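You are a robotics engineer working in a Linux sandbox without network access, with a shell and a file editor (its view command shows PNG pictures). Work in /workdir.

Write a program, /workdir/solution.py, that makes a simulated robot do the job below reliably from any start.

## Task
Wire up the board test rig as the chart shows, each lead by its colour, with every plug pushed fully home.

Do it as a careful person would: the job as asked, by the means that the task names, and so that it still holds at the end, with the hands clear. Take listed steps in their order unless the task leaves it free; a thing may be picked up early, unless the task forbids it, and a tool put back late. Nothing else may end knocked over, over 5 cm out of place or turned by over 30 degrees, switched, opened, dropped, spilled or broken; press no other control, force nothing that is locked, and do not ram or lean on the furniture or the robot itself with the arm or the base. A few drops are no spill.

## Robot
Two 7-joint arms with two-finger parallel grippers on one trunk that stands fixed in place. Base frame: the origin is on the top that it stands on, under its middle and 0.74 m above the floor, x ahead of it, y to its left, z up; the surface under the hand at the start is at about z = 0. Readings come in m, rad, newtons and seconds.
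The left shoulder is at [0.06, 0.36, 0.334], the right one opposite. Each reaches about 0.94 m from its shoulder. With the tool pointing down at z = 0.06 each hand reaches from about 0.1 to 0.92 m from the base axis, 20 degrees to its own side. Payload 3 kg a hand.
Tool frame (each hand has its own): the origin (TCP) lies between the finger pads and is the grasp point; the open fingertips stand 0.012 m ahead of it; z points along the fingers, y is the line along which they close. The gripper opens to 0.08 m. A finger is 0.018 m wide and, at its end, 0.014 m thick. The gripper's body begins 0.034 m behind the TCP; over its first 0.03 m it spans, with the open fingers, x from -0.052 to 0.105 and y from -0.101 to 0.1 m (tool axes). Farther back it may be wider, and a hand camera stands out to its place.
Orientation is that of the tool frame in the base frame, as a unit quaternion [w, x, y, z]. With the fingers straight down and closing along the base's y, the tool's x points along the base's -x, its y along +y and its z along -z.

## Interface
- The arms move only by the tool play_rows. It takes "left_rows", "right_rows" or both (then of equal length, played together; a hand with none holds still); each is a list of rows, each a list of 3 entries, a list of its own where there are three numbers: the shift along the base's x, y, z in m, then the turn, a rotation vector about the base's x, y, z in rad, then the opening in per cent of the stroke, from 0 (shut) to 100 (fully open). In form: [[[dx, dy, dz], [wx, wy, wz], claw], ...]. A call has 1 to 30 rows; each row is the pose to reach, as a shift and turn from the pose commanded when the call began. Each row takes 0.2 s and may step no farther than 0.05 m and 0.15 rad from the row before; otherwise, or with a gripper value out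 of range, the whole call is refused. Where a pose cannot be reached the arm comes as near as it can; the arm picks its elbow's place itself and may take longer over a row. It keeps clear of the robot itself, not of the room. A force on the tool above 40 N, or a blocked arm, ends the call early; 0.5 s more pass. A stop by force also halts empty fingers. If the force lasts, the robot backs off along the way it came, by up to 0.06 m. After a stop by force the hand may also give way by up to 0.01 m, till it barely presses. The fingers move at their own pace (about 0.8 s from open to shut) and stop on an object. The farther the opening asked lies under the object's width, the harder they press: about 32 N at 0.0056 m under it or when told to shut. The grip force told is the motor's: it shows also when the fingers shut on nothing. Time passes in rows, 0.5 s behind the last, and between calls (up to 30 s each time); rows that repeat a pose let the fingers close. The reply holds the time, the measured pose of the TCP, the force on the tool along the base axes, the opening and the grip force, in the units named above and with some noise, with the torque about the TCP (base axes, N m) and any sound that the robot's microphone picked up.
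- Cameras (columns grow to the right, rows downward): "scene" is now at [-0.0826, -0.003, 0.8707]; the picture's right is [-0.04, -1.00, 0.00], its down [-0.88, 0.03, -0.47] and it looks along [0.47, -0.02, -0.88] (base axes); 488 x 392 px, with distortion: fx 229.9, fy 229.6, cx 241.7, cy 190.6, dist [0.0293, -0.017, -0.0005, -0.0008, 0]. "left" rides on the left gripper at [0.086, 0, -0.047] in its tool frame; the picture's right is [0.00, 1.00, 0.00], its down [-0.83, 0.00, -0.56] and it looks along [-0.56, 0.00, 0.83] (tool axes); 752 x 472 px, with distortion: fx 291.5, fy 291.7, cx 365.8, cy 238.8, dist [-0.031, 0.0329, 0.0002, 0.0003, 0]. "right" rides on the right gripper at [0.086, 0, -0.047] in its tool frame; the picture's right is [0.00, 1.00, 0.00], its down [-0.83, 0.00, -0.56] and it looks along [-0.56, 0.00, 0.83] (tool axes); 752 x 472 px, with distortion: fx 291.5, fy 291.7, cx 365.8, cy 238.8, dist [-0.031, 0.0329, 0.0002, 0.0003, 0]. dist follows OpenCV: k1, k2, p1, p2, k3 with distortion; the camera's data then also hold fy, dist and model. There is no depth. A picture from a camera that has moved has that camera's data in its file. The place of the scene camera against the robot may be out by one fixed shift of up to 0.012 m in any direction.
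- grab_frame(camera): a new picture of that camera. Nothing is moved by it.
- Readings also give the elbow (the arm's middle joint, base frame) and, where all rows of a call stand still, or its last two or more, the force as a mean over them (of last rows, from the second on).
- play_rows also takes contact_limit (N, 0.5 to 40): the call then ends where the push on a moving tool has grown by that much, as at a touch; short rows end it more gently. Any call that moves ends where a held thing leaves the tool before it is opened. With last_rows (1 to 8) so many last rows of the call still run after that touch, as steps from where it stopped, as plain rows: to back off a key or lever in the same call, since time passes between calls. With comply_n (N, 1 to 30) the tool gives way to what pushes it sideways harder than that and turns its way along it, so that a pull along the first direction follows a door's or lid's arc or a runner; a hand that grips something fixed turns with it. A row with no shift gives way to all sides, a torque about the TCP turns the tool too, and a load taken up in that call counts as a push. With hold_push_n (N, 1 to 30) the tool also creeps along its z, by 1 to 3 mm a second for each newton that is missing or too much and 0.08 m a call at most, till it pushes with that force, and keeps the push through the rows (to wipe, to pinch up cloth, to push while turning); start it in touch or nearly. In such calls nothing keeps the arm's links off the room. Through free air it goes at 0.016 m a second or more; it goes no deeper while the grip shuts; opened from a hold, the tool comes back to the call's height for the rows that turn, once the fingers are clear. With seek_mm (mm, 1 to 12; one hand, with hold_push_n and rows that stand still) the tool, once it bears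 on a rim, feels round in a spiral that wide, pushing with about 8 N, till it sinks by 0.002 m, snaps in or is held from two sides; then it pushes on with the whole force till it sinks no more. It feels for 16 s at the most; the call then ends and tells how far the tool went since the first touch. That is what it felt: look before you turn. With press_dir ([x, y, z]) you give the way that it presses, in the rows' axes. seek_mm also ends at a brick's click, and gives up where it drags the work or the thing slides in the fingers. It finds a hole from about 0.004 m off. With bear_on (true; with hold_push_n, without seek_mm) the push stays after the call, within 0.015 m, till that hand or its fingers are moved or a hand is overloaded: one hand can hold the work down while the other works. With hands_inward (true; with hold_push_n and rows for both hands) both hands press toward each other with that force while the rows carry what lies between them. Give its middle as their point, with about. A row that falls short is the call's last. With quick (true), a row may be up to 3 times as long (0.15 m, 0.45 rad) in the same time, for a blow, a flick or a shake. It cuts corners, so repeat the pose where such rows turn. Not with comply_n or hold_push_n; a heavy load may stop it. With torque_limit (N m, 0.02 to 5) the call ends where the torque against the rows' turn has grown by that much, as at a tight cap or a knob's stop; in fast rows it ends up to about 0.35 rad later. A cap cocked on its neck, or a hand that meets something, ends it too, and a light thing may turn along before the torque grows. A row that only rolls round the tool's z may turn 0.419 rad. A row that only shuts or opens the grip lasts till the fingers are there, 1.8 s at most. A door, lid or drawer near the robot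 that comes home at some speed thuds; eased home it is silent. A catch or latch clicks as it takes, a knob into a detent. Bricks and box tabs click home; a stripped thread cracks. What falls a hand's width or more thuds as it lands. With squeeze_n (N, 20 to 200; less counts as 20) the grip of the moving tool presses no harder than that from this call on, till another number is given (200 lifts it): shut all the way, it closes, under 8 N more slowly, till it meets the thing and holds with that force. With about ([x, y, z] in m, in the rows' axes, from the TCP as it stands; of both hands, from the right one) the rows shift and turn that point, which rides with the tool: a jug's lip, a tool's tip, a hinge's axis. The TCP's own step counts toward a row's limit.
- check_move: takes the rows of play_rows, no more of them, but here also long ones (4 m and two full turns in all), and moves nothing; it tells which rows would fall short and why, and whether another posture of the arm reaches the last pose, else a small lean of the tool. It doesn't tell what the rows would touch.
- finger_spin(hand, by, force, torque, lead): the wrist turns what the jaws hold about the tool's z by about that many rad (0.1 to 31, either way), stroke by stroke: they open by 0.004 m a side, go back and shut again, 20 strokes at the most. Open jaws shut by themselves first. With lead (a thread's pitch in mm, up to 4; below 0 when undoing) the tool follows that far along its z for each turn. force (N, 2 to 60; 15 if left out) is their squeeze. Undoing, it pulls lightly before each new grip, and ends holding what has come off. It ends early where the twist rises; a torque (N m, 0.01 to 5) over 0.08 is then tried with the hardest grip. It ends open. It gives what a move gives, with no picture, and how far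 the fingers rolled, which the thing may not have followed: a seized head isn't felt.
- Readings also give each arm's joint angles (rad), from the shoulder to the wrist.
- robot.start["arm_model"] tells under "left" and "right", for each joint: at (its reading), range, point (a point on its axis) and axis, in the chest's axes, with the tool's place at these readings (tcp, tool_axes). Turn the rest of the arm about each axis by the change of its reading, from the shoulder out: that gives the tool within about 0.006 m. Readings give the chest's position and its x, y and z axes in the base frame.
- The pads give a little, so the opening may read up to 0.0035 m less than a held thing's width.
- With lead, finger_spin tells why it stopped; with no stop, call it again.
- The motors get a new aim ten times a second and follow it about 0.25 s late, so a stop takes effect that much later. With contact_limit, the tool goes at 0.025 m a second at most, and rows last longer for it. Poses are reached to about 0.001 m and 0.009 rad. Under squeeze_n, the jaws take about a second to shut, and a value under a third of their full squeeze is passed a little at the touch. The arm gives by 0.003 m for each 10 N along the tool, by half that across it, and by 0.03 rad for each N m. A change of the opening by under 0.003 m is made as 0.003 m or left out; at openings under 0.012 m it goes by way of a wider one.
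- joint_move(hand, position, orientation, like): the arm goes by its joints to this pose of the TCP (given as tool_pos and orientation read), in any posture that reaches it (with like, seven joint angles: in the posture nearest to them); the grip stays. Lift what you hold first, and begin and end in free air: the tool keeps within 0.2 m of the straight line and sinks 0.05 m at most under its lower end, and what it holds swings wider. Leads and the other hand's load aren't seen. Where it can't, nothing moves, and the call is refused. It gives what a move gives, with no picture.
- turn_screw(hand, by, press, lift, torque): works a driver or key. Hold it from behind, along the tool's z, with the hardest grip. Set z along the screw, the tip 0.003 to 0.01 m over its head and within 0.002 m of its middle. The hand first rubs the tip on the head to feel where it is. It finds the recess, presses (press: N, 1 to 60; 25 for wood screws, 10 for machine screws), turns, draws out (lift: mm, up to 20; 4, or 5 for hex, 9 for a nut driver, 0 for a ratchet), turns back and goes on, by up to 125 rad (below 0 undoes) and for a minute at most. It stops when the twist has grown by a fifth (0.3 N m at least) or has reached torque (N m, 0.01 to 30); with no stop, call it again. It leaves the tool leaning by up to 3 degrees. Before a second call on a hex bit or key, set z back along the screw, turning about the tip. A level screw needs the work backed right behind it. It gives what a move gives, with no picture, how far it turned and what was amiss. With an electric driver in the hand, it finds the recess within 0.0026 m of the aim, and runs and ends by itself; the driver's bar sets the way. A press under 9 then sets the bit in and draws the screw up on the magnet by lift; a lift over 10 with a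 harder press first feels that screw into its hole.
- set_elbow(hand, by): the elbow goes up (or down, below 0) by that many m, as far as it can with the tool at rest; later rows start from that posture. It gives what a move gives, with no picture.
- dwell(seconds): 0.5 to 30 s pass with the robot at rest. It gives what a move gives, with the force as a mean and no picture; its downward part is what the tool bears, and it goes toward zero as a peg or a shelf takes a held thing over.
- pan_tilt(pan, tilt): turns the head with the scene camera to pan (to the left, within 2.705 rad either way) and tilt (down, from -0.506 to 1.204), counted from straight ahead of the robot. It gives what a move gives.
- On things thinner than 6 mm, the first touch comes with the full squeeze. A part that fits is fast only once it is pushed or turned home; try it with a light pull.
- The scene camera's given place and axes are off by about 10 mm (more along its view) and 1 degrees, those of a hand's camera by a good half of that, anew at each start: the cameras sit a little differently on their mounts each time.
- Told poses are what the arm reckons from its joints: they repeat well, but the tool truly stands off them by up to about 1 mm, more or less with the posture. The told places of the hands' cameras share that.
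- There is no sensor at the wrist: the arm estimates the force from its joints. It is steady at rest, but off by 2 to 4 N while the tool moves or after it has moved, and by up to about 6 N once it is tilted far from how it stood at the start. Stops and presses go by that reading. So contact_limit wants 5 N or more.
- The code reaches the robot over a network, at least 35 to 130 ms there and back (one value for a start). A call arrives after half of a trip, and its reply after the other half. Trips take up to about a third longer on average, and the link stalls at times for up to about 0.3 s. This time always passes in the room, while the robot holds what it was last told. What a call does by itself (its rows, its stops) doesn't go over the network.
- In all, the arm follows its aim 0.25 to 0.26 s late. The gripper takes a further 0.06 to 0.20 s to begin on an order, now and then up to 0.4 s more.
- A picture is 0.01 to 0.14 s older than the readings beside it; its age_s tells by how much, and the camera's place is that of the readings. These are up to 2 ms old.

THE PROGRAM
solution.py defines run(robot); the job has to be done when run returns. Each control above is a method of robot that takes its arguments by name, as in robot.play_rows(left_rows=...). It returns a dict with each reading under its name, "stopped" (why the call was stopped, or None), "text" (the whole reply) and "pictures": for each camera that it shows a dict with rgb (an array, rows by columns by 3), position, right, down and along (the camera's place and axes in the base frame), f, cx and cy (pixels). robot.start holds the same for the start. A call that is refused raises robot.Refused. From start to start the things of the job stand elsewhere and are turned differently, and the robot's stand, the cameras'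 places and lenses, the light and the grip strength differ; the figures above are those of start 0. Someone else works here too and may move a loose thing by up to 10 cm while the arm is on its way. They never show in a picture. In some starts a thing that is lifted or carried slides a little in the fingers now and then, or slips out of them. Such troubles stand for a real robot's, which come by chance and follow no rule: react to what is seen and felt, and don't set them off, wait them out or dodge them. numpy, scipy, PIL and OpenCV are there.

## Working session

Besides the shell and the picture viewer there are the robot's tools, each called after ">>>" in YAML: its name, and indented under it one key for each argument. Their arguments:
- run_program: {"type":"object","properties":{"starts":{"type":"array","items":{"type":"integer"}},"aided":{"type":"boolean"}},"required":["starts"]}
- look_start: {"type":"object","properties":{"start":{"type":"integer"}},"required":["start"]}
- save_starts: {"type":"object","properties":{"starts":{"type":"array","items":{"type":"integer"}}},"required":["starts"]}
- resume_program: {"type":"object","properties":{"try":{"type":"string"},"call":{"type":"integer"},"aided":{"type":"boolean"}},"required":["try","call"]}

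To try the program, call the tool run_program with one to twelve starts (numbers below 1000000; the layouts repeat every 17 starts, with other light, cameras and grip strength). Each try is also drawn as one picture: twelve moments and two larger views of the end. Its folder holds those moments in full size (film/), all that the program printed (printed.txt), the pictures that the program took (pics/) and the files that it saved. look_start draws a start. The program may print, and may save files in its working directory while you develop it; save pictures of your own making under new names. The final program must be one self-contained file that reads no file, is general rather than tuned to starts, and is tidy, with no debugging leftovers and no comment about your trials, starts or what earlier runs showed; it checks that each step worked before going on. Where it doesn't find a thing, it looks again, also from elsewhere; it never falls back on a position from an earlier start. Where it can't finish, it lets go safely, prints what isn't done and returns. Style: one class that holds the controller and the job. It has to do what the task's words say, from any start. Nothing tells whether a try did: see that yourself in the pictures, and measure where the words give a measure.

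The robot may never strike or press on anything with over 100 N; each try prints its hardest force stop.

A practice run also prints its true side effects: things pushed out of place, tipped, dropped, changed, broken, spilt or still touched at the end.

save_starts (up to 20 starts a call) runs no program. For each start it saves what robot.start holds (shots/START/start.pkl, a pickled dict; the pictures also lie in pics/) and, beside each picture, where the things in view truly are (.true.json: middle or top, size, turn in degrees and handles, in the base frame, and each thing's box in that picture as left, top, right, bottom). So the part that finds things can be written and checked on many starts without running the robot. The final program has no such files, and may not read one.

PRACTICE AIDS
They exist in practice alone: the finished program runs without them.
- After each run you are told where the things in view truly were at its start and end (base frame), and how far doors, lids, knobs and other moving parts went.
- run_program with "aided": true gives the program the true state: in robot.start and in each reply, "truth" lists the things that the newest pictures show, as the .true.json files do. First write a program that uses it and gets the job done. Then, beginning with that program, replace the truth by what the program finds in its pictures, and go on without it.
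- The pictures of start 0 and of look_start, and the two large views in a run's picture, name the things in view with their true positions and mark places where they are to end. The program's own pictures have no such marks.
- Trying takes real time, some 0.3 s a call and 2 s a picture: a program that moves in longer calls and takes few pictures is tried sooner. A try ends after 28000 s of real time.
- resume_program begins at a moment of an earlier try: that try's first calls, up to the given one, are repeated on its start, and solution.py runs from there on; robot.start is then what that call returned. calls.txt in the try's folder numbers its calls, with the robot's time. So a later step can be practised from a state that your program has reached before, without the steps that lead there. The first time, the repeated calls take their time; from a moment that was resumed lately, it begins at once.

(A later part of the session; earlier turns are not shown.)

```bash
cd /workdir; cat src/f_plug.py; cat dev/show.sh dev/mk.sh dev/hook.py; ls runs | tail -20
```

```text
# ---------------------------------------------------------------- seeing the plugs

def body_points(shape):
    """Points on a plug's body, a box with rounded edges, in the plug's frame."""
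    normals = box_points((-1, 1), (-1, 1), (-1, 1), 0.9)
    normals /= np.linalg.norm(normals, axis=1, keepdims=True)
    normals = np.vstack([normals, np.eye(3), -np.eye(3)])
    corners = box_points((EDGE_RADIUS - BODY_LENGTH, -EDGE_RADIUS),
                         np.array([-1, 1]) * (shape.half_width - EDGE_RADIUS),
                         np.array([-1, 1]) * (shape.half_height - EDGE_RADIUS), 1.0)
    return (corners[:, None] + EDGE_RADIUS * normals).reshape(-1, 3)


def outline(view, pose, shape, count=72):
    """Points of the body's outline (plug's frame) with their outward normals in the picture."""
    points = body_points(shape)
    pixels = project(view, place(pose, points))
    hull = cv2.convexHull(pixels.astype(np.float32), returnPoints=False)[:, 0]
    hull = np.r_[hull, hull[0]]
    way = np.r_[0, np.cumsum(np.linalg.norm(np.diff(pixels[hull], axis=0), axis=1))]
    stops = np.linspace(0, way[-1], count, endpoint=False)
    points = np.column_stack([np.interp(stops, way, axis) for axis in points[hull].T])
    pixels = project(view, place(pose, points))
    normals = (np.roll(pixels, -1, 0) - np.roll(pixels, 1, 0))[:, ::-1] * [1, -1]
    normals /= np.linalg.norm(normals, axis=1, keepdims=True) + 1e-9
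    boot = place(pose, [[-BODY_LENGTH, 0, 0], [-BODY_LENGTH - BOOT_LENGTH - 0.006, 0, -0.001]])
    boot_radius = 0.0038 * view.lens[0, 0] / max(within(view.pose, boot[0])[2], 0.02)
    free = (segment_distance(pixels, *project(view, boot)) > boot_radius) & in_picture(view, pixels)
    return points[free], normals[free]


def edge_drops(share, pixels, normals, span):
    """How steeply the share falls outward at offsets of up to span pixels from each outline point."""
    offsets = np.arange(-span - 1, span + 1.01, 0.25)
    profiles = sample(share, pixels[:, None] + offsets[:, None] * normals[:, None])
    return offsets[4:-4], profiles[:, :-8] - profiles[:, 8:]


def fit_plug(view, grey, colour, pose, spread, reach):
    """Moves a plug's pose till its outline lies on the edges in a picture.

    spread is how far the pose may be off along and about the plug's axes, and reach how many
    pixels off the plug is looked for. Gives the pose and which points of the outline fit.
    """
    def moved(step):
        pivot = np.array([-BODY_LENGTH / 2, 0, 0])
        rotation = turn(step[3:] * spread[3:])
        return compose(pose, (pivot + step[:3] * spread[:3] - rotation @ pivot, rotation))

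    share = colour_share(view.rgb, grey, colour, shades=True)
    step, spread = np.zeros(6), np.asarray(spread, float)
    for span in (None, 3.0, 2.0, 1.5):
        points, normals = outline(view, moved(step), PLUGS[colour])
        if len(points) < 10:
            return pose, np.zeros(1, bool)
        pixels, rows = project(view, place(moved(step), points)), np.arange(len(points))
        offsets, drops = edge_drops(share, pixels, normals, span or reach)
        if span is None:
            shifts = box_points((-reach, reach), (-reach, reach), (0, 0), 0.5)[::2, :2]
            shifts = shifts[np.linalg.norm(shifts, axis=1) < reach]
            columns = np.round(4 * (shifts @ normals.T + reach)).astype(int)
            support = np.sqrt(np.maximum(drops - 0.04, 0))[rows, columns].sum(1)
            edges, found = pixels + shifts[support.argmax()], rows >= 0
        else:
            best = np.argmax(drops * np.exp(-0.5 * (offsets / span) ** 2), axis=1)
            weights = np.maximum(drops, 0) ** 2 * (np.abs(offsets - offsets[best, None]) < 1.3) + 1e-9
            edges = pixels + normals * (weights @ offsets / weights.sum(1))[:, None]
            found = drops[rows, best] > 0.17

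        def misfit(trial):
            return np.sum((project(view, place(moved(trial), points)) - edges) * normals, axis=1)

        def residuals(trial):
            error = misfit(trial)[found] / ((span or reach) / 2.5)
            return np.r_[np.sign(error) * np.sqrt(np.log1p(error ** 2)), trial]

        step = least_squares(residuals, step, max_nfev=8).x
    return moved(step), found & (np.abs(misfit(step)) < 1.0)


def bench_map(view, rig, plugged):
    """The bench round the camera as seen from above, 1 mm to a pixel, with the part that is in sight."""
    camera = within(rig, view.pose[0])
    reach = min(1.1 * camera[2], 0.34)
    depth = np.clip(0.16 - camera[0], 0.2, rig[0][0] - 0.13)
    grid = plane_grid(place(rig, [-0.003, camera[1] + reach, 0.007]), -0.001 * rig[1][:, 1],
                      -0.001 * rig[1][:, 0], int(2000 * reach), int(1000 * depth))
    pixels = project(view, grid)
    hidden = np.zeros(view.rgb.shape[:2], np.uint8)
    for name in plugged:
        block = box_points((-0.036, 0), (-0.009, 0.009), (-0.008, 0.008), 1.0)
        block = project(view, place((socket_point(rig, name), rig[1]), block))
        cv2.fillConvexPoly(hidden, cv2.convexHull(block.astype(np.int32)), 1)
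    under_fingers = pixels[..., 1] < view.lens[1, 2] + 0.34 * view.lens[1, 1]
    shown = in_picture(view, pixels) & under_fingers
    seen = shown & (sample(hidden, pixels, cv2.INTER_NEAREST) == 0)
    shown[-1] = shown[:, 0] = shown[:, -1] = False
    rgb = sample(view.rgb, pixels)
    tint = np.median(rgb[seen], axis=0) if seen.any() else np.ones(3)
    light = np.where(seen, rgb.mean(2), tint.mean()).astype(np.uint8)
    grey = cv2.medianBlur(light, 61)[..., None] * tint / max(tint.mean(), 1)
    inner = cv2.erode(shown.astype(np.uint8), np.ones((45, 45), np.uint8))
    return SimpleNamespace(view=view, grid=grid, rgb=rgb, seen=seen, inner=inner, grey=grey, tint=tint)


def on_map(bench, point):
    """Whether a plug at a point would show on a bench map."""
    corner = bench.grid[0, 0]
    row, column = (round((point - corner) @ (step - corner) / 1e-6) for step in (bench.grid[1, 0], bench.grid[0, 1]))
    return row < bench.inner.shape[0] and 0 <= column < bench.inner.shape[1] and bench.inner[max(row, 0), column]


def plug_pattern(shape, yaw):
    """Weights that answer with 1 to a plug on the bench map, with its body's middle in the centre."""
    down, across = np.mgrid[-34:35, -34:35] * 0.001
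    ahead = -down * np.cos(yaw) - across * np.sin(yaw)
    side = np.abs(down * np.sin(yaw) - across * np.cos(yaw))
    body = (np.abs(ahead) < 0.012) & (side < shape.half_width)
    flanks = body & (side > 0.003)
    tail = (ahead < -0.016) & (ahead > -0.032) & (side < 0.002)
    around = ((np.abs(ahead + 0.004) < 0.018) & (np.abs(side - shape.half_width - 0.008) < 0.002)
              | (np.abs(ahead - 0.023) < 0.003) & (side < shape.half_width))
    parts = ((body, 0.3), (flanks, 0.5), (tail, 0.2), (around, -0.8))
    return sum(weight * part / part.sum() for part, weight in parts).astype(np.float32)


def grey_near(bench, point):
    nearest = np.linalg.norm(bench.grid[::4, ::4] - point, axis=-1).argmin()
    return bench.grey[::4, ::4].reshape(-1, 3)[nearest]


def find_plugs(bench, rig, colour):
    """The loose plugs of one colour in a view from above, the clearest first. In doubt, a plug faces the rig."""
    shape = PLUGS[colour]
    share = colour_share(bench.rgb, bench.grey, colour) * bench.seen
    yaws = np.arange(36) * np.pi / 18
    answers = np.array([cv2.filter2D(share, -1, plug_pattern(shape, yaw), borderType=cv2.BORDER_CONSTANT)
                        + 0.03 * (np.cos(yaw) - 1) for yaw in yaws])
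    best, plugs = answers.max(0) * bench.inner, []
    for _ in range(5):
        row, column = np.unravel_index(best.argmax(), best.shape)
        score = best[row, column]
        if score < 0.3:
            break
        cv2.circle(best, (int(column), int(row)), 11, 0, -1)
        middle = np.r_[bench.grid[row, column, :2], shape.half_height]
        rotation = rig[1] @ heading(yaws[answers[:, row, column].argmax()])
        pose, fits = fit_plug(bench.view, grey_near(bench, middle), colour,
                              (middle + rotation[:, 0] * BODY_LENGTH / 2, rotation),
                              [0.004, 0.004, 0.001, 0.02, 0.02, 0.2], 5.0)
        middle = place(pose, [-BODY_LENGTH / 2, 0, 0])
        if fits.sum() > max(0.5, 1 - score) * max(len(fits), 50) and all(
                np.linalg.norm(middle - other.middle) > 0.011 for other in plugs):
            plugs.append(SimpleNamespace(colour=colour, shape=shape, pose=pose, middle=middle,
                                         clarity=score + fits.mean()))
    return sorted(plugs, key=lambda plug: -plug.clarity)


def plug_at_socket(bench, socket, colour):
    """The plug of this colour that sticks in a socket, wholly or in part, in a view from above, or None."""
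    shape, fitted = PLUGS[colour], []
    for back in (0.0, 0.006, 0.012):
        start = shifted(socket, -back * socket[1][:, 0])
        pose, fits = fit_plug(bench.view, grey_near(bench, start[0] - [0.03, 0, 0]), colour, start,
                              [0.003, 0.001, 0.0005, 0.02, 0.02, 0.05], 4.0)
        out = -within(socket, pose[0])[0]
        if fits.sum() > 0.4 * max(len(fits), 50) and -0.003 < out < shape.pin:
            fitted.append(SimpleNamespace(colour=colour, shape=shape, pose=pose, clarity=fits.mean(), out=out,
                                          bench=bench, middle=place(pose, [-BODY_LENGTH / 2, 0, 0])))
    return max(fitted, key=lambda plug: plug.clarity, default=None)


def lead_masks(bench):
    """Where each lead shows on the bench map; dark patches that only line another lead are its shadow."""
    masks = {}
    for colour in PLUGS:
        grey = cv2.dilate(bench.grey, np.ones((51, 51))) if colour == "white" else bench.grey
        score = colour_score(bench.rgb, grey, colour)
        shares = {"black": (0.45, 0.55), "white": (0.08, 0.35)}.get(colour, (0.25, 1.0))
        least, most = np.interp(shares, (0, 1), COLOUR_SCALES[colour])
        mask = (score > np.clip(0.55 * cv2.dilate(score, np.ones((7, 7))), least, most)) & bench.seen
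        masks[colour] = cv2.morphologyEx(mask.astype(np.uint8), cv2.MORPH_OPEN, np.ones((2, 2)))
    others = cv2.dilate(sum(masks.values()) - masks["black"], np.ones((13, 13)))
    count, labels = cv2.connectedComponents(masks["black"])
    masks["black"] *= np.bincount(labels[others == 0], minlength=count)[labels] > 20
    return masks


def map_leads(bench, rig, plugged):
    """For each colour, the points of the bench map that its lead covers and which of them are as wide as a plug.

    A lead that is plugged in hangs above the bench near the rig, so its points are also given at that height.
    """
    camera, leads = bench.view.pose[0], {}
    for colour, mask in lead_masks(bench).items():
        wide = cv2.morphologyEx(mask, cv2.MORPH_OPEN, cv2.getStructuringElement(cv2.MORPH_ELLIPSE, (9, 9))) > 0
        points = raised = bench.grid[mask > 0]
        hangs = colour in plugged.values()
        for _ in range(2 * hangs):
            height = np.interp(-within(rig, raised)[:, 0], (0.045, 0.16), (SOCKET_HEIGHT, 0.007))
            raised = camera + (points - camera) * ((camera[2] - height) / (camera[2] - points[:, 2]))[:, None]
        done = list(plugged.values()).count(colour) == 2
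        leads[colour] = SimpleNamespace(points=points, raised=raised, wide=wide[mask > 0] & (not done), hangs=hangs)
    return leads


def follow_cable(plug, points):
    """Frames 1 cm apart along a plug's axis and on along its cable, each facing the way to the plug's pin."""
    frames = [(place(plug.pose, [-back, 0, 0]), heading(yaw_of(plug.pose[1]))) for back in (0.014, 0.024, 0.034)]
    hidden = 0
    while len(frames) < 25 and hidden < 4:
        x, y, _ = within(frames[-1], points).T
        ahead = (np.abs(np.hypot(x, y) - 0.01) < 0.002) & (np.abs(y) < -0.7 * x)
        hidden = 0 if ahead.sum() > 3 else hidden + 1
        rotation = frames[-1][1] @ heading(0 if hidden else np.median(np.arctan(y[ahead] / x[ahead])))
        frames.append((frames[-1][0] - 0.01 * rotation[:, 0], rotation))
    return frames[:len(frames) - hidden]


def crossings(loose):
    """The pairs of colours whose loose leads cross each other."""
    def straddles(first, second):
        along, offset = np.diff(first, axis=0)[:, None], second - first[:-1, None]
        left = along[..., 0] * offset[..., 1] > along[..., 1] * offset[..., 0]
        return left[:, 1:] != left[:, :-1]

    lines = [(colour, np.array([point for point, _ in plug.cable])) for colour in loose for plug in loose[colour]]
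    return {frozenset((first, second)) for (first, a), (second, b) in itertools.combinations(lines, 2)
            if first != second and (straddles(a, b) & straddles(b, a).T).any()}


def survey_plug(plug, bench):
    """Notes a plug's cable and what is in the fingers' way near it: other plugs, lying and hanging cables."""
    shape, plug.cable, plug.crowding = plug.shape, follow_cable(plug, bench.leads[plug.colour].points), {}
    bodies = [place(other.pose, box_points((0, other.shape.pin), (-0.0015, 0.0015), (0, 0), 0.0015))
              for plugs in bench.plugs.values() for other in plugs if other is not plug]
    lying, hanging = [], []
    for colour, lead in bench.leads.items():
        x, y, _ = within(plug.pose, lead.points).T
        beside = (x > -BODY_LENGTH - BOOT_LENGTH) & (x < 0.003) & (np.abs(y) < shape.half_width + 0.003)
        own = (x > -0.002) & (x < shape.pin + 0.003) & (np.abs(y) < shape.half_width) & (colour in ("white", "black"))
        if colour == "black":
            own |= beside & (np.abs(y) > shape.half_width - 0.001)
        if colour == plug.colour:
            own |= beside
            for (start, _), (end, _) in zip(plug.cable, plug.cable[1:]):
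                own |= segment_distance(lead.points[:, :2], start[:2], end[:2]) < 0.005
        on_top = np.sum(beside & ~own & (np.abs(y) < 0.004)) > 15
        bodies.append(lead.points[~own & lead.wide])
        lying.append(lead.raised[~own & (lead.raised[:, 2] < 0.022)])
        hanging.append(lead.raised[~own & (lead.hangs or on_top)])
        near = ~own & (np.abs(x + GRIP_BACK) < 0.016) & (np.abs(y) < 0.026)
        plug.crowding[colour] = min(near.sum() / 100, 0.6) + min(np.sum(near & lead.wide) / 30, 1.5) + on_top
    plug.bodies, plug.lying, plug.hanging = np.vstack(bodies), np.vstack(lying), np.vstack(hanging)


def laid_plug(point):
    """What is known of a plug that has been laid down and not yet seen again."""
    return SimpleNamespace(middle=point, cable=[(point, np.eye(3))], crowding={})


def area_within(points, frame, xs, half_width):
    """How many square millimetres the points of a bench map cover in a strip along a frame's x axis."""
    x, y, _ = within(frame, points).T
    return int(np.sum((x > xs[0]) & (x < xs[1]) & (np.abs(y) < half_width)))

show () 
{ 
    awk -v lo=$2 -v hi=$3 '{ if (match($0,/^   #[0-9]+/)) n=substr($0,5,RLENGTH-4)+0; if (n>=lo && n<=hi) print }' runs/$1/notes.txt | sed 's/  */ /g' | cut -c1-${4:-230}
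}
cd /workdir; cat src/[a-h]_*.py > dev/sol.py
if [ "$1" = final ]; then cp dev/sol.py solution.py; else cat dev/sol.py dev/hook.py $1 > solution.py; fi
python3 -c "import solution" && python3 -m pyflakes dev/sol.py 2>/dev/null; rm -rf __pycache__


# ================= practice only
import pickle as _pk, functools as _ft, traceback as _tb
np.set_printoptions(precision=1, suppress=True, linewidth=250)
_LOG = []; _F = [None]; _ST = SimpleNamespace(n=0, pic=None, truth=None, clock=0)
def _say(*a): print(*a, file=_F[0], flush=True)
def _pose(p): return '%s e%s' % (np.asarray(p[0]) * 1000, Rotation.from_matrix(p[1]).as_euler('xyz', degrees=True))
def _fmt(v):
    if isinstance(v, tuple) and len(v) == 2 and getattr(v[1], 'shape', 0) == (3, 3): return _pose(v)
    if isinstance(v, np.ndarray): return str(v * 1000) if v.size <= 7 else 'arr'
    if isinstance(v, SimpleNamespace):
        if hasattr(v, 'clarity'): return '<%s %s yaw %.0f c%.2f%s>' % (v.colour, v.middle * 1000, np.degrees(yaw_of(v.pose[1])), v.clarity, ' out %.1f' % (v.out * 1000) if hasattr(v, 'out') else '')
        if hasattr(v, 'tilt'): return '<at %s yaw %.1f tilt %.2f b%d l%d h%d>' % (v.point[:2] * 1000, v.yaw, v.tilt, *[getattr(v, k, 0) for k in ('bodies', 'lying', 'hanging')])
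        if hasattr(v, 'lifting'): return '%s %s %s >%s %s land %s cost %.1f' % ('PLUG' if getattr(v, 'name', 0) else 'FETCH', v.hand[0], _fmt(v.plug), getattr(v, 'name', 0) or '%.0f' % (getattr(v, 'near_spots', v.spots)[0][1][1] * 1000), _fmt(v.grasp), _fmt(getattr(v, 'far_spot', None)), getattr(v, 'cost', 0))
        if hasattr(v, 'plugs'): return ' '.join(_fmt(p) for c in v.plugs for p in v.plugs[c])
        return '_'
    if isinstance(v, (list, tuple)): return '(' + ', '.join(_fmt(x) for x in v) + ')'
    if isinstance(v, set): return str([tuple(x) for x in v])
    if isinstance(v, dict): return '{}'
    if isinstance(v, float): return '%.3f' % v
    return str(v)[:60]
def _slim(v):
    if isinstance(v, SimpleNamespace):
        if hasattr(v, 'grid'): return ('bench', _slim(v.view))
        if hasattr(v, 'lifting'): return SimpleNamespace(**{k: _slim(x) for k, x in vars(v).items() if 'spots' not in k})
        if hasattr(v, 'lens') or hasattr(v, 'clarity'): return SimpleNamespace(**{k: x for k, x in vars(v).items() if k not in ('rgb', 'bench', 'bodies', 'lying', 'hanging')})
        return v
    if isinstance(v, np.ndarray): return v if v.size < 400 else None
    if isinstance(v, list) and len(v) > 100: return None
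    if isinstance(v, (list, tuple)): return type(v)(_slim(x) for x in v)
    if isinstance(v, dict): return {k: _slim(x) for k, x in v.items()}
    return v if isinstance(v, (str, int, float, type(None), np.number)) else None
class _Proxy:
    def __init__(s, r): s.r = r; s.start = r.start; s.Refused = r.Refused
    def __getattr__(s, name):
        def call(**kw):
            _ST.n += 1
            try: l = getattr(s.r, name)(**kw)
            except s.r.Refused as e: _say('   #%d REFUSED' % _ST.n, name, e, np.array(kw.get('position', 0)) * 1000, np.array(kw.get('like', 0))); raise
            if name == 'grab_frame':
                _ST.pic = (_ST.n + 4, kw['camera']); _ST.truth = l.get('truth')
                _LOG.append(dict(f='pic', n=_ST.n, cam=kw['camera'], truth=_ST.truth, pic={k: v for k, v in l['pictures'][kw['camera']].items() if k != 'rgb'}))
                _say('   #%d PIC' % _ST.n); return l
            h = kw.get('hand') or ('left' if 'left_rows' in kw else 'right'); _ST.clock = l['clock']
            cmd = np.array(kw[h + '_rows'][-1][0]) * 1000 if name == 'play_rows' else ''
            _say('   #%d %s %s t%.0f' % (_ST.n, name[:5], h[0], l['clock']), cmd, '->', np.array(l[h + '_tool_pos']) * 1000, 'F', np.array(l.get(h + '_mean force', l[h + '_force'])), 'g%.1f' % (l[h + '_finger_gap'] * 1000),
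                 'q', np.array(l[h + '_joint angles']) if name != 'play_rows' or kw.get('contact_limit') == 10 else '', l.get('heard') or '', 'STOP ' + l['stopped'][:130] if l['stopped'] else '', l['text'][:300] if 'seek_mm' in kw else '')
            _LOG.append(dict(f='call', n=_ST.n, name=name, hand=h, state={k: v for k, v in l.items() if k not in ('pictures', 'text', 'truth')}))
            return l
        return call
def _wrap(f, method, before, cond=lambda a, k: True):
    @_ft.wraps(f)
    def g(*a, **k):
        b = a[1:] if method else a
        if before: _say('>', f.__name__, _fmt([x for x in b if not hasattr(x, 'grid') and not callable(x)]))
        try: r = f(*a, **k)
        except Exception as e:
            if before: _say('!!', f.__name__, repr(e))
            raise
        if not cond(a, k): return r
        if f.__name__ == 'look': r.pic = _ST.pic; return r
        if f.__name__ == 'fit_plug': _say('=', 'fit', _pose(a[3]), '->', _pose(r[0]), '%d/%d' % (r[1].sum(), len(r[1])))
        elif r is not None or not before: _say('=', f.__name__, _fmt(r))
        _LOG.append(dict(f=f.__name__, n=_ST.n, args=_slim(b), kw=k, ret=_slim(r), pic=_ST.pic))
        if f.__name__ in ('approach', 'aim') and _ST.truth:
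            col = b[0].colour if f.__name__ != 'look_down' else 'none'
            _say('  truth', [(np.array(t['centre']) * 1000, t['yaw'] + 90, t['tilt']) for t in _ST.truth if t['name'] == col + ' test plug'])
        return r
    return g
for _n in ('flatten', 'approach', 'carry_out', 'lay_out', 'aim', 'enter', 'push_home', 'level', 'let_go', 'lay_down', 'shed_cable', 'reseat', 'inspect', 'measure_rig', 'locate', 'check_plugs', 'read_chart', 'pull_out', 'start_over'):
    if hasattr(RigWirer, _n): setattr(RigWirer, _n, _wrap(getattr(RigWirer, _n), True, True))
for _n in ('look_down', 'look'): setattr(RigWirer, _n, _wrap(getattr(RigWirer, _n), True, False))
for _n in ('adjust', 'socket_offset', 'next_action', 'crossings', 'sweep_start', 'laying_pose', 'plug_at_socket', 'hold_on'):
    if _n != 'hold_on': globals()[_n] = _wrap(globals()[_n], False, False)
fit_plug = _wrap(fit_plug, False, False, lambda a, k: a[5] not in (4.0, 5.0))
def print(*a, _p=print, **k):
    if 'file' in k or str(a[0]).startswith(('plugged', 'Trace')): _p(*a, **k)
    else: _p('PRINT', *a, file=_F[0])
def run(robot):
    _F[0] = open('notes.txt', 'w'); w = RigWirer(_Proxy(robot))
    try: w.run()
    except Exception: _say(_tb.format_exc()); print('Trace', _tb.format_exc()[-400:])
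    print('plugged', len(w.plugged), 't', _ST.clock, 'calls', _ST.n)
    _pk.dump(dict(log=_LOG, rigs=w.rigs, nominal=w.nominal, error=w.mount_error, plugged=w.plugged), open('log.pkl', 'wb'))
030_start80
030_start82
030_start83
030_start84
031_start75
032_start75
033_start75
034_start75
035_start100
035_start101
035_start86
035_start88
035_start91
035_start92
035_start93
035_start94
035_start96
035_start97
035_start98
035_start99
```

```bash
cd /workdir; for r in 91 101 99 100 92; do echo == $r; grep -nE '^(PRINT|> carry_out|= next_action|> start_over|> reseat|> inspect)' runs/035_start$r/notes.txt | cut -c1-210 | head -70; done | head -230
```

```text
== 91
67:= next_action (black, 0.410, False)
82:> carry_out (FETCH l <black [343.9 308.9   5.3] yaw 28 c1.91> >417 <at [-14.   0.] yaw -0.0 tilt 0.40 b0 l0 h0> land None cost -0.2)
112:> carry_out (FETCH l <black [369.8 279.7   6.6] yaw -28 c1.92> >367 <at [-14.   0.] yaw 0.3 tilt 0.00 b5 l23 h0> land None cost -0.8)
140:= next_action (blue, -0.320, False)
155:> carry_out (FETCH r <blue [ 429.5 -287.4    6.3] yaw 2 c1.99> >-363 <at [-24.   0.] yaw -0.0 tilt 0.20 b0 l0 h0> land None cost -2.9)
185:> carry_out (FETCH r <blue [ 428.4 -246.3    6.6] yaw 5 c1.92> >-313 <at [-24.  -0.] yaw -0.0 tilt 0.20 b0 l0 h0> land None cost -2.8)
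215:= next_action (red, None, False)
221:> carry_out (PLUG r <red [359.4 179.7   6.2] yaw -8 c1.96> >current meter A <at [-21.   0.] yaw 0.0 tilt 0.28 b0 l0 h0> land None cost -2.8)
269:> carry_out (PLUG l <red [353.3 138.    7.8] yaw -8 c1.95> >supply + <at [-21.   0.] yaw 0.1 tilt 0.50 b0 l0 h0> land None cost -0.2)
318:= next_action (yellow, 0.190, True)
333:> carry_out (FETCH l <yellow [399.5 -86.3   5.4] yaw 13 c1.91> >133 <at [-14.   0.] yaw -0.0 tilt 0.00 b0 l0 h0> land [330.2 182.9   0. ] cost 0.3)
392:= next_action (green, None, False)
399:> carry_out (PLUG l <green [377.2  55.2   6.2] yaw 10 c1.98> >jig GND <at [-21.   0.] yaw 0.0 tilt 0.25 b0 l0 h0> land None cost -2.4)
452:> carry_out (PLUG l <green [373.6  95.6   7. ] yaw 38 c1.93> >voltage meter COM <at [-21.   0.] yaw 0.0 tilt 0.28 b0 l0 h0> land None cost -2.0)
511:= next_action (yellow, None, False)
517:> carry_out (PLUG l <yellow [388.8 137.1   6.6] yaw -2 c1.95> >jig BAT+ <at [-21.   0.] yaw 0.0 tilt 0.25 b0 l0 h0> land None cost -2.1)
565:> carry_out (FETCH r <yellow [312.7 148.9   6.2] yaw 23 c1.81> >142 <at [-83.7  -4. ] yaw 0.2 tilt 0.00 b0 l0 h0> land None cost -0.5)
621:> carry_out (PLUG r <yellow [242.1  92.9   8.1] yaw 81 c1.74> >current meter COM <at [-21.   0.] yaw 0.0 tilt 0.28 b0 l51 h69> land None cost 1.6)
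715:= next_action (white, None, False)
727:> carry_out (FETCH r <white [332.8 126.1   4.2] yaw 92 c1.61> >126 <at [-83.8  -2.2] yaw -0.2 tilt 0.40 b0 l4 h0> land None cost 0.5)
765:> carry_out (FETCH r <white [316.  107.8   4.6] yaw -19 c1.63> >80 <at [-73.3  -2.1] yaw 0.3 tilt 0.00 b0 l0 h0> land None cost -0.9)
798:> carry_out (FETCH r <white [348.3  64.1   5.4] yaw -23 c1.59> >36 <at [-63.   -4.1] yaw 0.4 tilt 0.00 b0 l6 h0> land None cost -0.9)
831:> carry_out (FETCH r <white [370.7  40.9   5.9] yaw 7 c1.77> >62 <at [-53.8  -2. ] yaw -0.3 tilt 0.00 b0 l12 h0> land None cost -0.9)
864:> carry_out (FETCH r <white [349.3  73.4   5.9] yaw 12 c1.77> >94 <at [-53.8  -1.4] yaw -0.0 tilt 0.00 b0 l6 h0> land None cost -1.4)
897:> carry_out (FETCH r <white [339.7 104.9   6. ] yaw 14 c1.75> >126 <at [-53.9  -1.3] yaw -0.0 tilt 0.00 b0 l4 h0> land None cost -1.3)
930:> carry_out (FETCH r <white [321.5 135.1   6. ] yaw 14 c1.74> >156 <at [-53.9  -1.1] yaw -0.0 tilt 0.00 b0 l2 h0> land None cost -1.3)
962:> carry_out (FETCH r <white [319.3 164.    5.8] yaw 16 c1.77> >185 <at [-53.9  -1.4] yaw -0.0 tilt 0.00 b0 l4 h0> land None cost -1.0)
984:PRINT Trouble with the white lead: its plug cannot be brought home
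995:= next_action (black, None, False)
1006:> carry_out (PLUG l <black [379.6 415.    5.3] yaw 16 c1.91> >supply - <at [-21.   0.] yaw 0.0 tilt 0.48 b0 l0 h0> land None cost 2.3)
1052:> carry_out (PLUG l <black [397.7 359.2   5.1] yaw 43 c1.92> >jig BAT- <at [-21.   0.] yaw 0.0 tilt 0.53 b0 l0 h0> land None cost -0.6)
1096:= next_action (blue, None, False)
1107:> carry_out (PLUG r <blue [ 381.6 -360.8    5.9] yaw -20 c1.96> >voltage meter V <at [-21.   0.] yaw 0.0 tilt 0.43 b0 l0 h0> land None cost 0.1)
1153:> carry_out (PLUG r <blue [ 392.  -307.3    6.8] yaw -60 c1.95> >jig RAIL <at [-21.   0.] yaw 0.4 tilt 0.55 b0 l0 h0> land None cost -0.3)
1195:> inspect ()
1243:= next_action (white, None, False)
1257:> carry_out (FETCH r <white [308.7 168.3   5.1] yaw -23 c1.72> >147 <at [-14.   0.] yaw -0.6 tilt 0.00 b0 l17 h0> land None cost 0.8)
1286:> carry_out (PLUG r <white [297.5 195.2   6.3] yaw 33 c1.94> >jig USB <at [-21.   0.] yaw 0.0 tilt 0.25 b0 l0 h0> land None cost -1.0)
1330:> carry_out (PLUG r <white [329.6 140.7   5.7] yaw 41 c1.92> >flash unit USB <at [-21.   0.] yaw 0.0 tilt 0.25 b0 l99 h112> land None cost 1.0)
1380:> inspect ()
== 101
73:= next_action (black, 0.410, False)
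88:> carry_out (FETCH l <black [320.9 172.3   5.2] yaw 36 c1.88> >317 <at [-14.  -0.] yaw -0.0 tilt 0.00 b0 l0 h0> land None cost -1.4)
117:> carry_out (FETCH l <black [357.8 147.5   6.5] yaw -38 c1.91> >267 <at [-43.   -4.3] yaw 0.1 tilt 0.00 b0 l1 h0> land None cost -0.6)
146:= next_action (red, None, False)
153:> carry_out (PLUG l <red [360.   75.2   5.9] yaw 29 c1.95> >current meter A <at [-21.   0.] yaw 0.0 tilt 0.28 b0 l0 h0> land None cost -2.2)
195:> carry_out (PLUG l <red [382.5  37.7   6.7] yaw 22 c1.93> >supply + <at [-21.   0.] yaw 0.0 tilt 0.48 b0 l0 h0> land None cost -1.8)
243:= next_action (yellow, 0.180, True)
258:> carry_out (FETCH l <yellow [ 429.5 -114.4    6.1] yaw 13 c1.91> >30 <at [-24.   0.] yaw 0.0 tilt 0.20 b0 l0 h0> land [340.5  79.6   0. ] cost 0.1)
344:= next_action (blue, -0.320, False)
360:> carry_out (FETCH r <blue [ 427.2 -384.     6.9] yaw -15 c1.90> >-463 <at [-14.   0.] yaw 0.0 tilt 0.40 b0 l0 h0> land None cost -2.1)
391:> carry_out (FETCH r <blue [ 438.6 -345.5    7. ] yaw 4 c1.97> >-413 <at [-24.   0.] yaw -0.0 tilt 0.40 b0 l0 h0> land None cost -2.0)
425:= next_action (white, None, False)
433:> carry_out (PLUG r <white [ 379.9 -247.1    5.2] yaw -14 c1.87> >jig USB <at [-21.   0.] yaw 0.0 tilt 0.40 b0 l0 h0> land None cost -0.7)
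477:> carry_out (PLUG r <white [ 371.4 -288.4    4.6] yaw -27 c1.83> >flash unit USB <at [-21.   0.] yaw 0.0 tilt 0.48 b0 l0 h0> land None cost -0.6)
524:= next_action (green, None, False)
531:> carry_out (PLUG r <green [354.6 -16.6   6.2] yaw 19 c1.96> >jig GND <at [-21.   0.] yaw 0.0 tilt 0.25 b0 l0 h0> land None cost -2.1)
577:> carry_out (PLUG r <green [376.6 -50.7   6.8] yaw 68 c1.90> >voltage meter COM <at [-21.   0.] yaw -0.2 tilt 0.38 b0 l0 h0> land None cost -1.6)
626:= next_action (yellow, None, False)
636:> carry_out (FETCH r <yellow [388.6  30.8   7.3] yaw -8 c1.63> >66 <at [-14.   0.] yaw 0.3 tilt 0.00 b0 l3 h0> land None cost -2.0)
647:PRINT Trouble: something lies under the hand
659:> carry_out (FETCH r <yellow [369.8  18.    6.8] yaw -61 c1.62> >-17 <at [-43.6  -2.6] yaw 0.3 tilt 0.20 b0 l32 h0> land None cost -0.2)
694:> carry_out (FETCH r <yellow [383.1 -19.4   6.6] yaw -4 c1.64> >-47 <at [-53.9  -1. ] yaw -0.0 tilt 0.00 b0 l0 h0> land None cost -1.5)
727:> carry_out (FETCH r <yellow [378.4 -48.8   6.4] yaw -1 c1.63> >-77 <at [-54.   -0.6] yaw 0.1 tilt 0.00 b0 l0 h0> land None cost -1.4)
761:> carry_out (FETCH r <yellow [379.3 -78.4   6.5] yaw -2 c1.61> >-106 <at [-54.   -0.8] yaw 0.0 tilt 0.00 b0 l0 h0> land None cost -0.9)
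793:> carry_out (FETCH r <yellow [ 378.7 -108.6    6.8] yaw -2 c1.68> >-137 <at [-54.   -0.7] yaw 0.1 tilt 0.00 b0 l0 h0> land None cost -0.6)
829:> carry_out (FETCH l <yellow [ 359.6 -138.4    7. ] yaw -2 c1.69> >-166 <at [-54.   -1.2] yaw 0.0 tilt 0.00 b0 l0 h0> land None cost -0.3)
863:> carry_out (FETCH l <yellow [ 330.4 -168.     6.8] yaw -2 c1.59> >-189 <at [-54.   -0.8] yaw 0.1 tilt 0.00 b0 l0 h0> land None cost -0.6)
885:PRINT Trouble with the yellow lead: its plug cannot be brought home
896:= next_action (black, None, False)
902:> carry_out (PLUG l <black [380.9 316.6   5.1] yaw 15 c1.86> >supply - <at [-21.   0.] yaw 0.0 tilt 0.48 b0 l0 h0> land None cost 0.2)
948:> carry_out (PLUG l <black [400.5 256.7   5.3] yaw 43 c1.92> >jig BAT- <at [-21.   0.] yaw -0.2 tilt 0.25 b0 l0 h0> land None cost -0.9)
989:= next_action (blue, None, False)
1000:> carry_out (PLUG r <blue [ 383.1 -464.4    6.1] yaw -25 c1.90> >voltage meter V <at [-21.   0.] yaw 0.0 tilt 0.28 b0 l0 h0> land None cost 0.1)
1050:> carry_out (PLUG r <blue [ 396.2 -408.1    7. ] yaw -59 c1.96> >jig RAIL <at [-21.   0.] yaw 0.4 tilt 0.48 b0 l0 h0> land None cost -0.3)
1094:> inspect ()
1141:= next_action (yellow, None, False)
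1148:> carry_out (PLUG l <yellow [ 309.4 -170.8    6.6] yaw 36 c1.69> >jig BAT+ <at [-21.   0.] yaw -0.2 tilt 0.25 b0 l312 h252> land None cost 2.8)
1164:PRINT Trouble: something lies under the hand
1176:> carry_out (FETCH l <yellow [ 312.3 -196.     5.6] yaw -1 c1.52> >-287 <at [-63.7   3. ] yaw -0.1 tilt 0.00 b0 l0 h0> land None cost 1.7)
1205:> carry_out (PLUG l <yellow [329.7 -95.6   5.5] yaw 53 c1.90> >jig BAT+ <at [-21.   0.] yaw 0.0 tilt 0.25 b0 l0 h0> land None cost -2.8)
1251:> carry_out (PLUG l <yellow [ 350.3 -133.5    5.9] yaw -58 c1.89> >current meter COM <at [-21.   0.] yaw 0.0 tilt 0.28 b0 l0 h0> land None cost -2.6)
1292:> inspect ()
== 99
76:= next_action (blue, -0.350, False)
90:> carry_out (FETCH r <blue [ 357.6 -355.     7.3] yaw -11 c1.97> >-493 <at [-14.   0.] yaw 0.3 tilt 0.00 b0 l0 h0> land None cost -1.3)
118:> carry_out (FETCH r <blue [ 367.8 -317.9    6.7] yaw 23 c1.94> >-450 <at [-24.   0.] yaw 0.0 tilt 0.00 b0 l0 h0> land None cost 0.0)
149:= next_action (white, None, False)
161:> carry_out (PLUG l <white [ 332.9 -203.5    6.7] yaw -16 c1.90> >jig USB <at [-21.   0.] yaw 0.0 tilt 0.25 b0 l0 h0> land None cost -1.3)
211:> carry_out (PLUG r <white [ 321.2 -243.8    5.7] yaw -16 c1.83> >flash unit USB <at [-21.   0.] yaw 0.0 tilt 0.25 b0 l0 h0> land None cost 0.7)
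270:= next_action (red, 0.360, True)
289:> carry_out (FETCH l <red [367.   74.2   6.8] yaw 16 c1.91> >182 <at [-24.   0.] yaw -0.0 tilt 0.00 b0 l0 h0> land [338.2 232.    0. ] cost 1.2)
350:= next_action (green, -0.130, True)
373:> carry_out (FETCH l <green [287.9 -59.9   6.4] yaw -35 c1.89> >-175 <at [-14.   0.] yaw 0.0 tilt 0.00 b0 l0 h0> land [ 279.9 -125.3    0. ] cost 7.2)
434:= next_action (black, None, False)
444:> carry_out (PLUG r <black [314.4 137.3   4.7] yaw 87 c1.92> >supply - <at [-21.   0.] yaw -0.2 tilt 0.48 b0 l0 h0> land None cost -0.3)
495:> carry_out (PLUG r <black [263.8 172.    4.7] yaw 76 c1.85> >jig BAT- <at [-21.   0.] yaw 0.0 tilt 0.25 b0 l0 h0> land None cost -2.1)
547:= next_action (red, None, False)
562:> carry_out (PLUG r <red [329.6 180.2   6.8] yaw -43 c1.92> >current meter A <at [-21.   0.] yaw 0.2 tilt 0.28 b0 l0 h0> land None cost -0.9)
606:PRINT Trouble: the plug does not snap home
614:PRINT The plug is put down on the spot: the lead is caught or has left the fingers
618:> reseat (red, current meter A)
647:> carry_out (PLUG l <red [337.1 245.4   7.7] yaw 38 c1.57> >supply + <at [-21.   0.] yaw -0.2 tilt 0.50 b0 l0 h0> land None cost 0.4)
697:= next_action (yellow, None, False)
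708:> carry_out (PLUG r <yellow [ 254.2 -130.3    7.2] yaw 99 c1.93> >jig BAT+ <at [-21.   0.] yaw 0.0 tilt 0.25 b0 l0 h0> land None cost 2.8)
763:> carry_out (FETCH l <yellow [ 264.8 -254.     7.9] yaw -79 c1.76> >-247 <at [-73.6  -2.7] yaw -0.0 tilt 0.20 b0 l32 h86> land None cost 5.6)
812:> carry_out (PLUG r <yellow [ 305.9 -209.8    7.6] yaw 62 c1.83> >current meter COM <at [-21.   0.] yaw 0.0 tilt 0.28 b0 l107 h4> land None cost 3.3)
824:PRINT Trouble: the arm fell short of its goal
830:PRINT Trouble: stopped (right hand): the force on the tool passed its limit at 43 N (the readings are from after the stop); the commanded pose is now the measured one
845:> carry_out (PLUG r <yellow [ 306.3 -211.     6.1] yaw 60 c1.68> >current meter COM <at [-21.   0.] yaw 0.0 tilt 0.28 b0 l126 h26> land None cost 4.1)
858:PRINT Trouble: the arm fell short of its goal
864:PRINT Trouble: stopped (right hand): the force on the tool passed its limit at 40 N (the readings are from after the stop); the commanded pose is now the measured one
884:> carry_out (FETCH l <yellow [ 306.3 -210.9    6.2] yaw 60 c1.70> >-239 <at [10.5 25.2] yaw 2.6 tilt 0.00 b0 l98 h9> land None cost 1.5)
903:PRINT Trouble: the plug is not between the fingers
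923:> carry_out (FETCH l <yellow [ 305.9 -214.4    7.8] yaw 56 c1.68> >-242 <at [16.2 19. ] yaw 2.5 tilt 0.00 b0 l104 h14> land None cost 2.1)
942:PRINT Trouble: the plug is not between the fingers
959:> carry_out (PLUG l <yellow [ 309.9 -219.6    7.8] yaw 44 c1.54> >current meter COM <at [-21.   0.] yaw -0.4 tilt 0.28 b0 l107 h0> land None cost 4.9)
1012:= next_action (green, -0.020, True)
1023:> carry_out (FETCH l <green [316.9 -65.3   7.7] yaw -67 c1.59> >-156 <at [-14.   0.] yaw 0.6 tilt 0.20 b0 l0 h190> land [ 299.8 -106.2    0. ] cost 5.2)
1088:= next_action (green, None, False)
1095:> carry_out (PLUG l <green [ 297.7 -127.1    7. ] yaw -38 c1.55> >jig GND <at [-21.   0.] yaw 0.0 tilt 0.25 b0 l0 h0> land None cost 0.2)
1156:> carry_out (FETCH l <green [ 343.6 -169.7    6.5] yaw 83 c1.69> >-247 <at [-62.5   6.3] yaw -0.8 tilt 0.00 b0 l11 h121> land None cost 5.0)
1196:> carry_out (PLUG r <green [ 303.  -114.     6.9] yaw 30 c1.95> >voltage meter COM <at [-21.   0.] yaw -0.2 tilt 0.28 b0 l0 h5> land None cost 0.7)
1243:= next_action (blue, None, False)
1250:> carry_out (PLUG r <blue [ 336.8 -495.7    6.6] yaw -21 c1.95> >voltage meter V <at [-21.   0.] yaw 0.0 tilt 0.38 b0 l0 h0> land None cost 2.5)
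1295:> carry_out (PLUG r <blue [ 342.7 -440.     7.1] yaw -64 c1.90> >jig RAIL <at [-21.   0.] yaw 0.8 tilt 0.25 b0 l0 h0> land None cost 3.9)
1342:> inspect ()
== 100
68:= next_action (white, None, False)
75:> carry_out (PLUG r <white [ 421.8 -180.     4.8] yaw -26 c1.83> >flash unit USB <at [-21.   0.] yaw 0.2 tilt 0.25 b0 l0 h0> land None cost -2.2)
120:> carry_out (PLUG r <white [ 443.4 -142.7    6.2] yaw -34 c1.91> >jig USB <at [-21.   0.] yaw 0.4 tilt 0.50 b0 l0 h0> land None cost -1.0)
168:= next_action (black, 0.410, False)
183:> carry_out (FETCH l <black [405.2 272.6   5.5] yaw -4 c1.85> >418 <at [-14.   0.] yaw -0.0 tilt 0.00 b0 l5 h0> land None cost -3.3)
212:> carry_out (FETCH l <black [403.4 232.7   6. ] yaw -27 c1.74> >368 <at [-24.   0.] yaw 0.3 tilt 0.00 b0 l4 h0> land None cost -2.6)
240:= next_action (red, 0.270, True)
255:> carry_out (FETCH l <red [302.   94.9   6.5] yaw 5 c1.92> >221 <at [-14.   0.] yaw 0.0 tilt 0.40 b0 l74 h4> land [390.  270.6   0. ] cost 2.6)
282:PRINT Trouble: the way is out of the arm's reach
302:= next_action (red, 0.270, True)
317:> carry_out (FETCH l <red [378.8  59.5   5.7] yaw 3 c1.98> >228 <at [-24.   0.] yaw 0.0 tilt 0.00 b0 l0 h0> land [380.  277.6   0. ] cost -1.2)
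376:= next_action (yellow, 0.020, True)
389:> carry_out (FETCH l <yellow [362.3 -21.2   5.6] yaw 25 c1.88> >-22 <at [-14.  -0.] yaw -0.0 tilt 0.00 b0 l0 h0> land [380.3  27.6   0. ] cost -2.7)
449:= next_action (green, None, False)
455:> carry_out (PLUG l <green [421.6 158.6   7.3] yaw 16 c1.92> >jig GND <at [-21.   0.] yaw 0.0 tilt 0.25 b0 l0 h0> land None cost -2.0)
501:> carry_out (PLUG l <green [432.5 119.1   7.1] yaw 14 c1.96> >voltage meter COM <at [-21.   0.] yaw 0.0 tilt 0.30 b0 l0 h0> land None cost -2.2)
567:= next_action (yellow, None, False)
574:> carry_out (PLUG l <yellow [381.1 -19.    7.2] yaw 2 c1.54> >jig BAT+ <at [-21.   0.] yaw 0.0 tilt 0.25 b6 l7 h0> land None cost -1.7)
621:> carry_out (FETCH l <yellow [396.2  91.3   5.7] yaw 81 c1.86> >105 <at [-43.9   1.3] yaw -0.7 tilt 0.40 b0 l0 h31> land None cost 0.1)
657:> carry_out (PLUG l <yellow [371.4 124.9   6.4] yaw 86 c1.88> >current meter COM <at [-21.   0.] yaw -0.8 tilt 0.28 b0 l0 h0> land None cost -0.3)
698:PRINT Trouble: the plug does not snap home
710:> reseat (yellow, current meter COM)
729:> carry_out (PLUG l <yellow [370.3 126.3   5.9] yaw 63 c1.89> >current meter COM <at [-21.   0.] yaw -0.4 tilt 0.28 b0 l0 h0> land None cost -1.7)
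779:= next_action (red, None, False)
787:> carry_out (PLUG l <red [380.6 232.9   6.3] yaw 2 c1.97> >current meter A <at [-21.   0.] yaw 0.0 tilt 0.40 b0 l0 h0> land None cost -1.0)
833:> carry_out (PLUG l <red [382.  283.2   7.7] yaw 5 c1.93> >supply + <at [-21.   0.] yaw 0.0 tilt 0.48 b0 l0 h0> land None cost -0.2)
882:= next_action (black, None, False)
890:> carry_out (PLUG l <black [376.  422.4   5. ] yaw 24 c1.88> >supply - <at [-21.   0.] yaw 0.0 tilt 0.48 b0 l0 h0> land None cost 1.9)
936:> carry_out (PLUG l <black [397.  360.2   4.2] yaw 42 c1.92> >jig BAT- <at [-21.   0.] yaw 0.0 tilt 0.53 b0 l0 h0> land None cost -0.6)
980:= next_action (blue, None, False)
991:> carry_out (PLUG r <blue [ 384.3 -319.7    6.2] yaw 16 c1.90> >voltage meter V <at [-21.   0.] yaw 0.0 tilt 0.28 b0 l0 h0> land None cost 0.8)
1034:> carry_out (PLUG r <blue [ 398.4 -267.2    6.7] yaw -39 c1.94> >jig RAIL <at [-21.   0.] yaw 0.2 tilt 0.53 b0 l0 h134> land None cost 1.8)
1080:> inspect ()
== 92
68:= next_action (blue, -0.320, False)
81:> carry_out (FETCH r <blue [ 410.4 -307.     6.1] yaw 1 c1.99> >-362 <at [-14.   0.] yaw -0.0 tilt 0.00 b0 l0 h0> land None cost -3.4)
109:> carry_out (FETCH r <blue [ 409.3 -265.5    7. ] yaw 6 c1.92> >-312 <at [-14.   0.] yaw -0.0 tilt 0.00 b0 l0 h0> land None cost -3.6)
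137:= next_action (white, None, False)
148:> carry_out (PLUG l <white [ 354.9 -140.8    6.1] yaw 5 c1.87> >jig USB <at [-21.   0.] yaw 0.0 tilt 0.25 b0 l0 h0> land None cost -1.9)
209:> carry_out (PLUG r <white [ 375.4 -176.     5.4] yaw 6 c1.84> >flash unit USB <at [-21.   0.] yaw -0.1 tilt 0.25 b0 l0 h0> land None cost -0.0)
254:= next_action (black, 0.410, False)
269:> carry_out (FETCH l <black [360.4 310.1   4.8] yaw 22 c1.88> >417 <at [-14.  -0.] yaw -0.0 tilt 0.00 b0 l0 h0> land None cost -1.7)
297:> carry_out (FETCH l <black [380.8 278.8   6. ] yaw -22 c1.85> >367 <at [-14.   0.] yaw 0.3 tilt 0.00 b0 l17 h1> land None cost -2.1)
325:= next_action (red, 0.240, True)
340:> carry_out (FETCH l <red [428.1 162.9   7. ] yaw 16 c1.92> >183 <at [-24.   0.] yaw 0.0 tilt 0.20 b0 l0 h0> land [381. 233.   0.] cost -0.8)
398:= next_action (red, None, False)
410:> carry_out (PLUG r <red [380.6 184.9   8.5] yaw 34 c1.94> >current meter A <at [-21.   0.] yaw 0.0 tilt 0.28 b0 l0 h0> land None cost -1.9)
471:> carry_out (PLUG l <red [377.  250.8   8.1] yaw 9 c1.58> >supply + <at [-21.   0.] yaw 0.0 tilt 0.48 b0 l0 h0> land None cost -0.2)
519:= next_action (yellow, 0.130, True)
534:> carry_out (FETCH l <yellow [394.2 -58.7   5.6] yaw 21 c1.91> >24 <at [-24.  -0.] yaw -0.0 tilt 0.00 b0 l0 h0> land [391.  74.   0.] cost 1.0)
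594:= next_action (green, None, False)
601:> carry_out (PLUG l <green [339.8  15.1   6.9] yaw -21 c1.96> >jig GND <at [-21.   0.] yaw 0.0 tilt 0.25 b4 l80 h0> land None cost -0.8)
676:PRINT Trouble: the plug does not snap home
684:PRINT The plug is put down on the spot: the lead is caught or has left the fingers
688:> reseat (green, jig GND)
726:PRINT Trouble: the plug does not snap home
734:PRINT The plug is put down on the spot: the lead is caught or has left the fingers
745:> carry_out (FETCH l <green [378.2 108.8   7.3] yaw 46 c1.92> >144 <at [-73.9  -1.7] yaw 0.1 tilt 0.00 b0 l0 h0> land None cost -0.7)
780:> carry_out (PLUG r <green [371.  146.    6.5] yaw 26 c1.91> >voltage meter COM <at [-21.   0.] yaw 0.0 tilt 0.28 b0 l0 h0> land None cost -1.2)
829:> carry_out (FETCH r <green [462.4 -48.8   7.2] yaw -5 c1.43> >-49 <at [-43.4  -3.3] yaw 0.0 tilt 0.40 b0 l0 h0> land None cost -0.4)
840:PRINT Trouble: the cable is not between the fingers
868:> carry_out (FETCH r <green [469.2 -55.2   7. ] yaw 1 c1.19> >-41 <at [-73.7  -0.1] yaw 0.2 tilt 0.20 b0 l0 h0> land None cost 0.3)
879:PRINT Trouble: the cable is not between the fingers
891:PRINT Trouble with the green lead: a plug lies where no hand can take it
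892:> start_over (green)
921:PRINT Trouble: the lead is caught or has left the fingers
945:= next_action (yellow, 0.070, True)
956:> carry_out (FETCH r <yellow [354.5  35.9   6. ] yaw 74 c1.86> >78 <at [-14.   0.] yaw -0.0 tilt 0.00 b0 l0 h0> land [379.2  27.6   0. ] cost -2.6)
1029:= next_action (yellow, None, False)
1036:> carry_out (PLUG r <yellow [380.   88.6   7.3] yaw -26 c1.91> >current meter COM <at [-21.   0.] yaw 0.0 tilt 0.28 b0 l0 h0> land None cost -3.0)
1079:> carry_out (PLUG r <yellow [369.  28.   7.] yaw 43 c1.92> >jig BAT+ <at [-21.   0.] yaw 0.0 tilt 0.25 b0 l0 h0> land None cost -2.8)
1128:= next_action (green, None, False)
1138:> carry_out (PLUG l <green [ 376.1 -186.     7.2] yaw 17 c1.92> >voltage meter COM <at [-21.   0.] yaw 0.0 tilt 0.28 b0 l0 h0> land None cost -1.6)
1199:> carry_out (FETCH l <green [462.6 -58.    7.6] yaw 3 c1.60> >-51 <at [-154.9  -42.6] yaw -0.5 tilt 0.00 b0 l0 h2> land None cost 0.9)
1215:PRINT Trouble: the lead is caught or has left the fingers
1221:PRINT The plug is put down on the spot: the lead is caught or has left the fingers
1237:> carry_out (FETCH l <green [462.1 -54.3   7.3] yaw -5 c1.55> >-47 <at [-63.4  -5.1] yaw 0.2 tilt 0.20 b0 l0 h0> land None cost -1.3)
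1248:PRINT Trouble: the cable is not between the fingers
1263:> carry_out (FETCH l <green [471.1 -55.    7.3] yaw -0 c1.17> >-48 <at [-63.9   0.6] yaw 0.1 tilt 0.40 b0 l0 h0> land None cost -0.3)
1274:PRINT Trouble: the cable is not between the fingers
1289:> carry_out (FETCH l <green [470.  -54.3   7.1] yaw -1 c1.20> >-47 <at [-53.5   3.2] yaw -0.0 tilt 0.40 b0 l0 h0> land None cost -0.2)
1300:PRINT Trouble: the cable is not between the fingers
1324:> carry_out (FETCH l <green [469.7 -52.5   6.7] yaw -6 c1.16> >-52 <at [-62.9  -1.4] yaw 0.1 tilt 0.40 b0 l0 h40> land None cost 3.8)
1338:PRINT Trouble: something lies under the hand
1359:> carry_out (PLUG l <green [ 305.1 -111.2    6.5] yaw 56 c1.22> >jig GND <at [-21.   0.] yaw 0.0 tilt 0.25 b0 l10 h37> land None cost -0.4)
1375:PRINT Trouble: the plug is not between the fingers
1401:> carry_out (FETCH l <green [469.1 -50.5   6.3] yaw 2 c1.13> >-50 <at [-62.6   7.6] yaw 0.1 tilt 0.40 b0 l0 h27> land None cost 4.5)
1415:PRINT Trouble: something lies under the hand
1436:> carry_out (PLUG l <green [ 300.6 -110.4    5.6] yaw -135 c1.07> >jig GND <at [-21.   0.] yaw 0.0 tilt 0.25 b0 l2 h28> land None cost -0.7)
1452:PRINT Trouble: the plug is not between the fingers
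1461:PRINT Trouble with the green lead: its plug cannot be brought home
1472:= next_action (black, None, False)
1479:> carry_out (PLUG l <black [380.1 414.9   5.2] yaw 20 c1.94> >supply - <at [-21.   0.] yaw 0.0 tilt 0.48 b0 l0 h0> land None cost 1.9)
1524:> carry_out (PLUG l <black [397.  357.6   4.6] yaw 35 c1.88> >jig BAT- <at [-21.   0.] yaw 0.0 tilt 0.50 b0 l0 h0> land None cost -0.4)
1568:= next_action (blue, None, False)
1579:> carry_out (PLUG r <blue [ 382.4 -362.5    6.2] yaw -17 c1.93> >voltage meter V <at [-21.   0.] yaw 0.0 tilt 0.43 b0 l0 h0> land None cost 0.4)
1626:> carry_out (PLUG r <blue [ 399.1 -301.9    6.5] yaw -48 c1.95> >jig RAIL <at [-21.   0.] yaw 0.4 tilt 0.50 b0 l0 h0> land None cost -0.3)
1670:> inspect ()
1727:PRINT Trouble with the green lead: a plug lies where no hand can take it
1728:> start_over (green)
1759:PRINT Trouble: the lead is caught or has left the fingers
```

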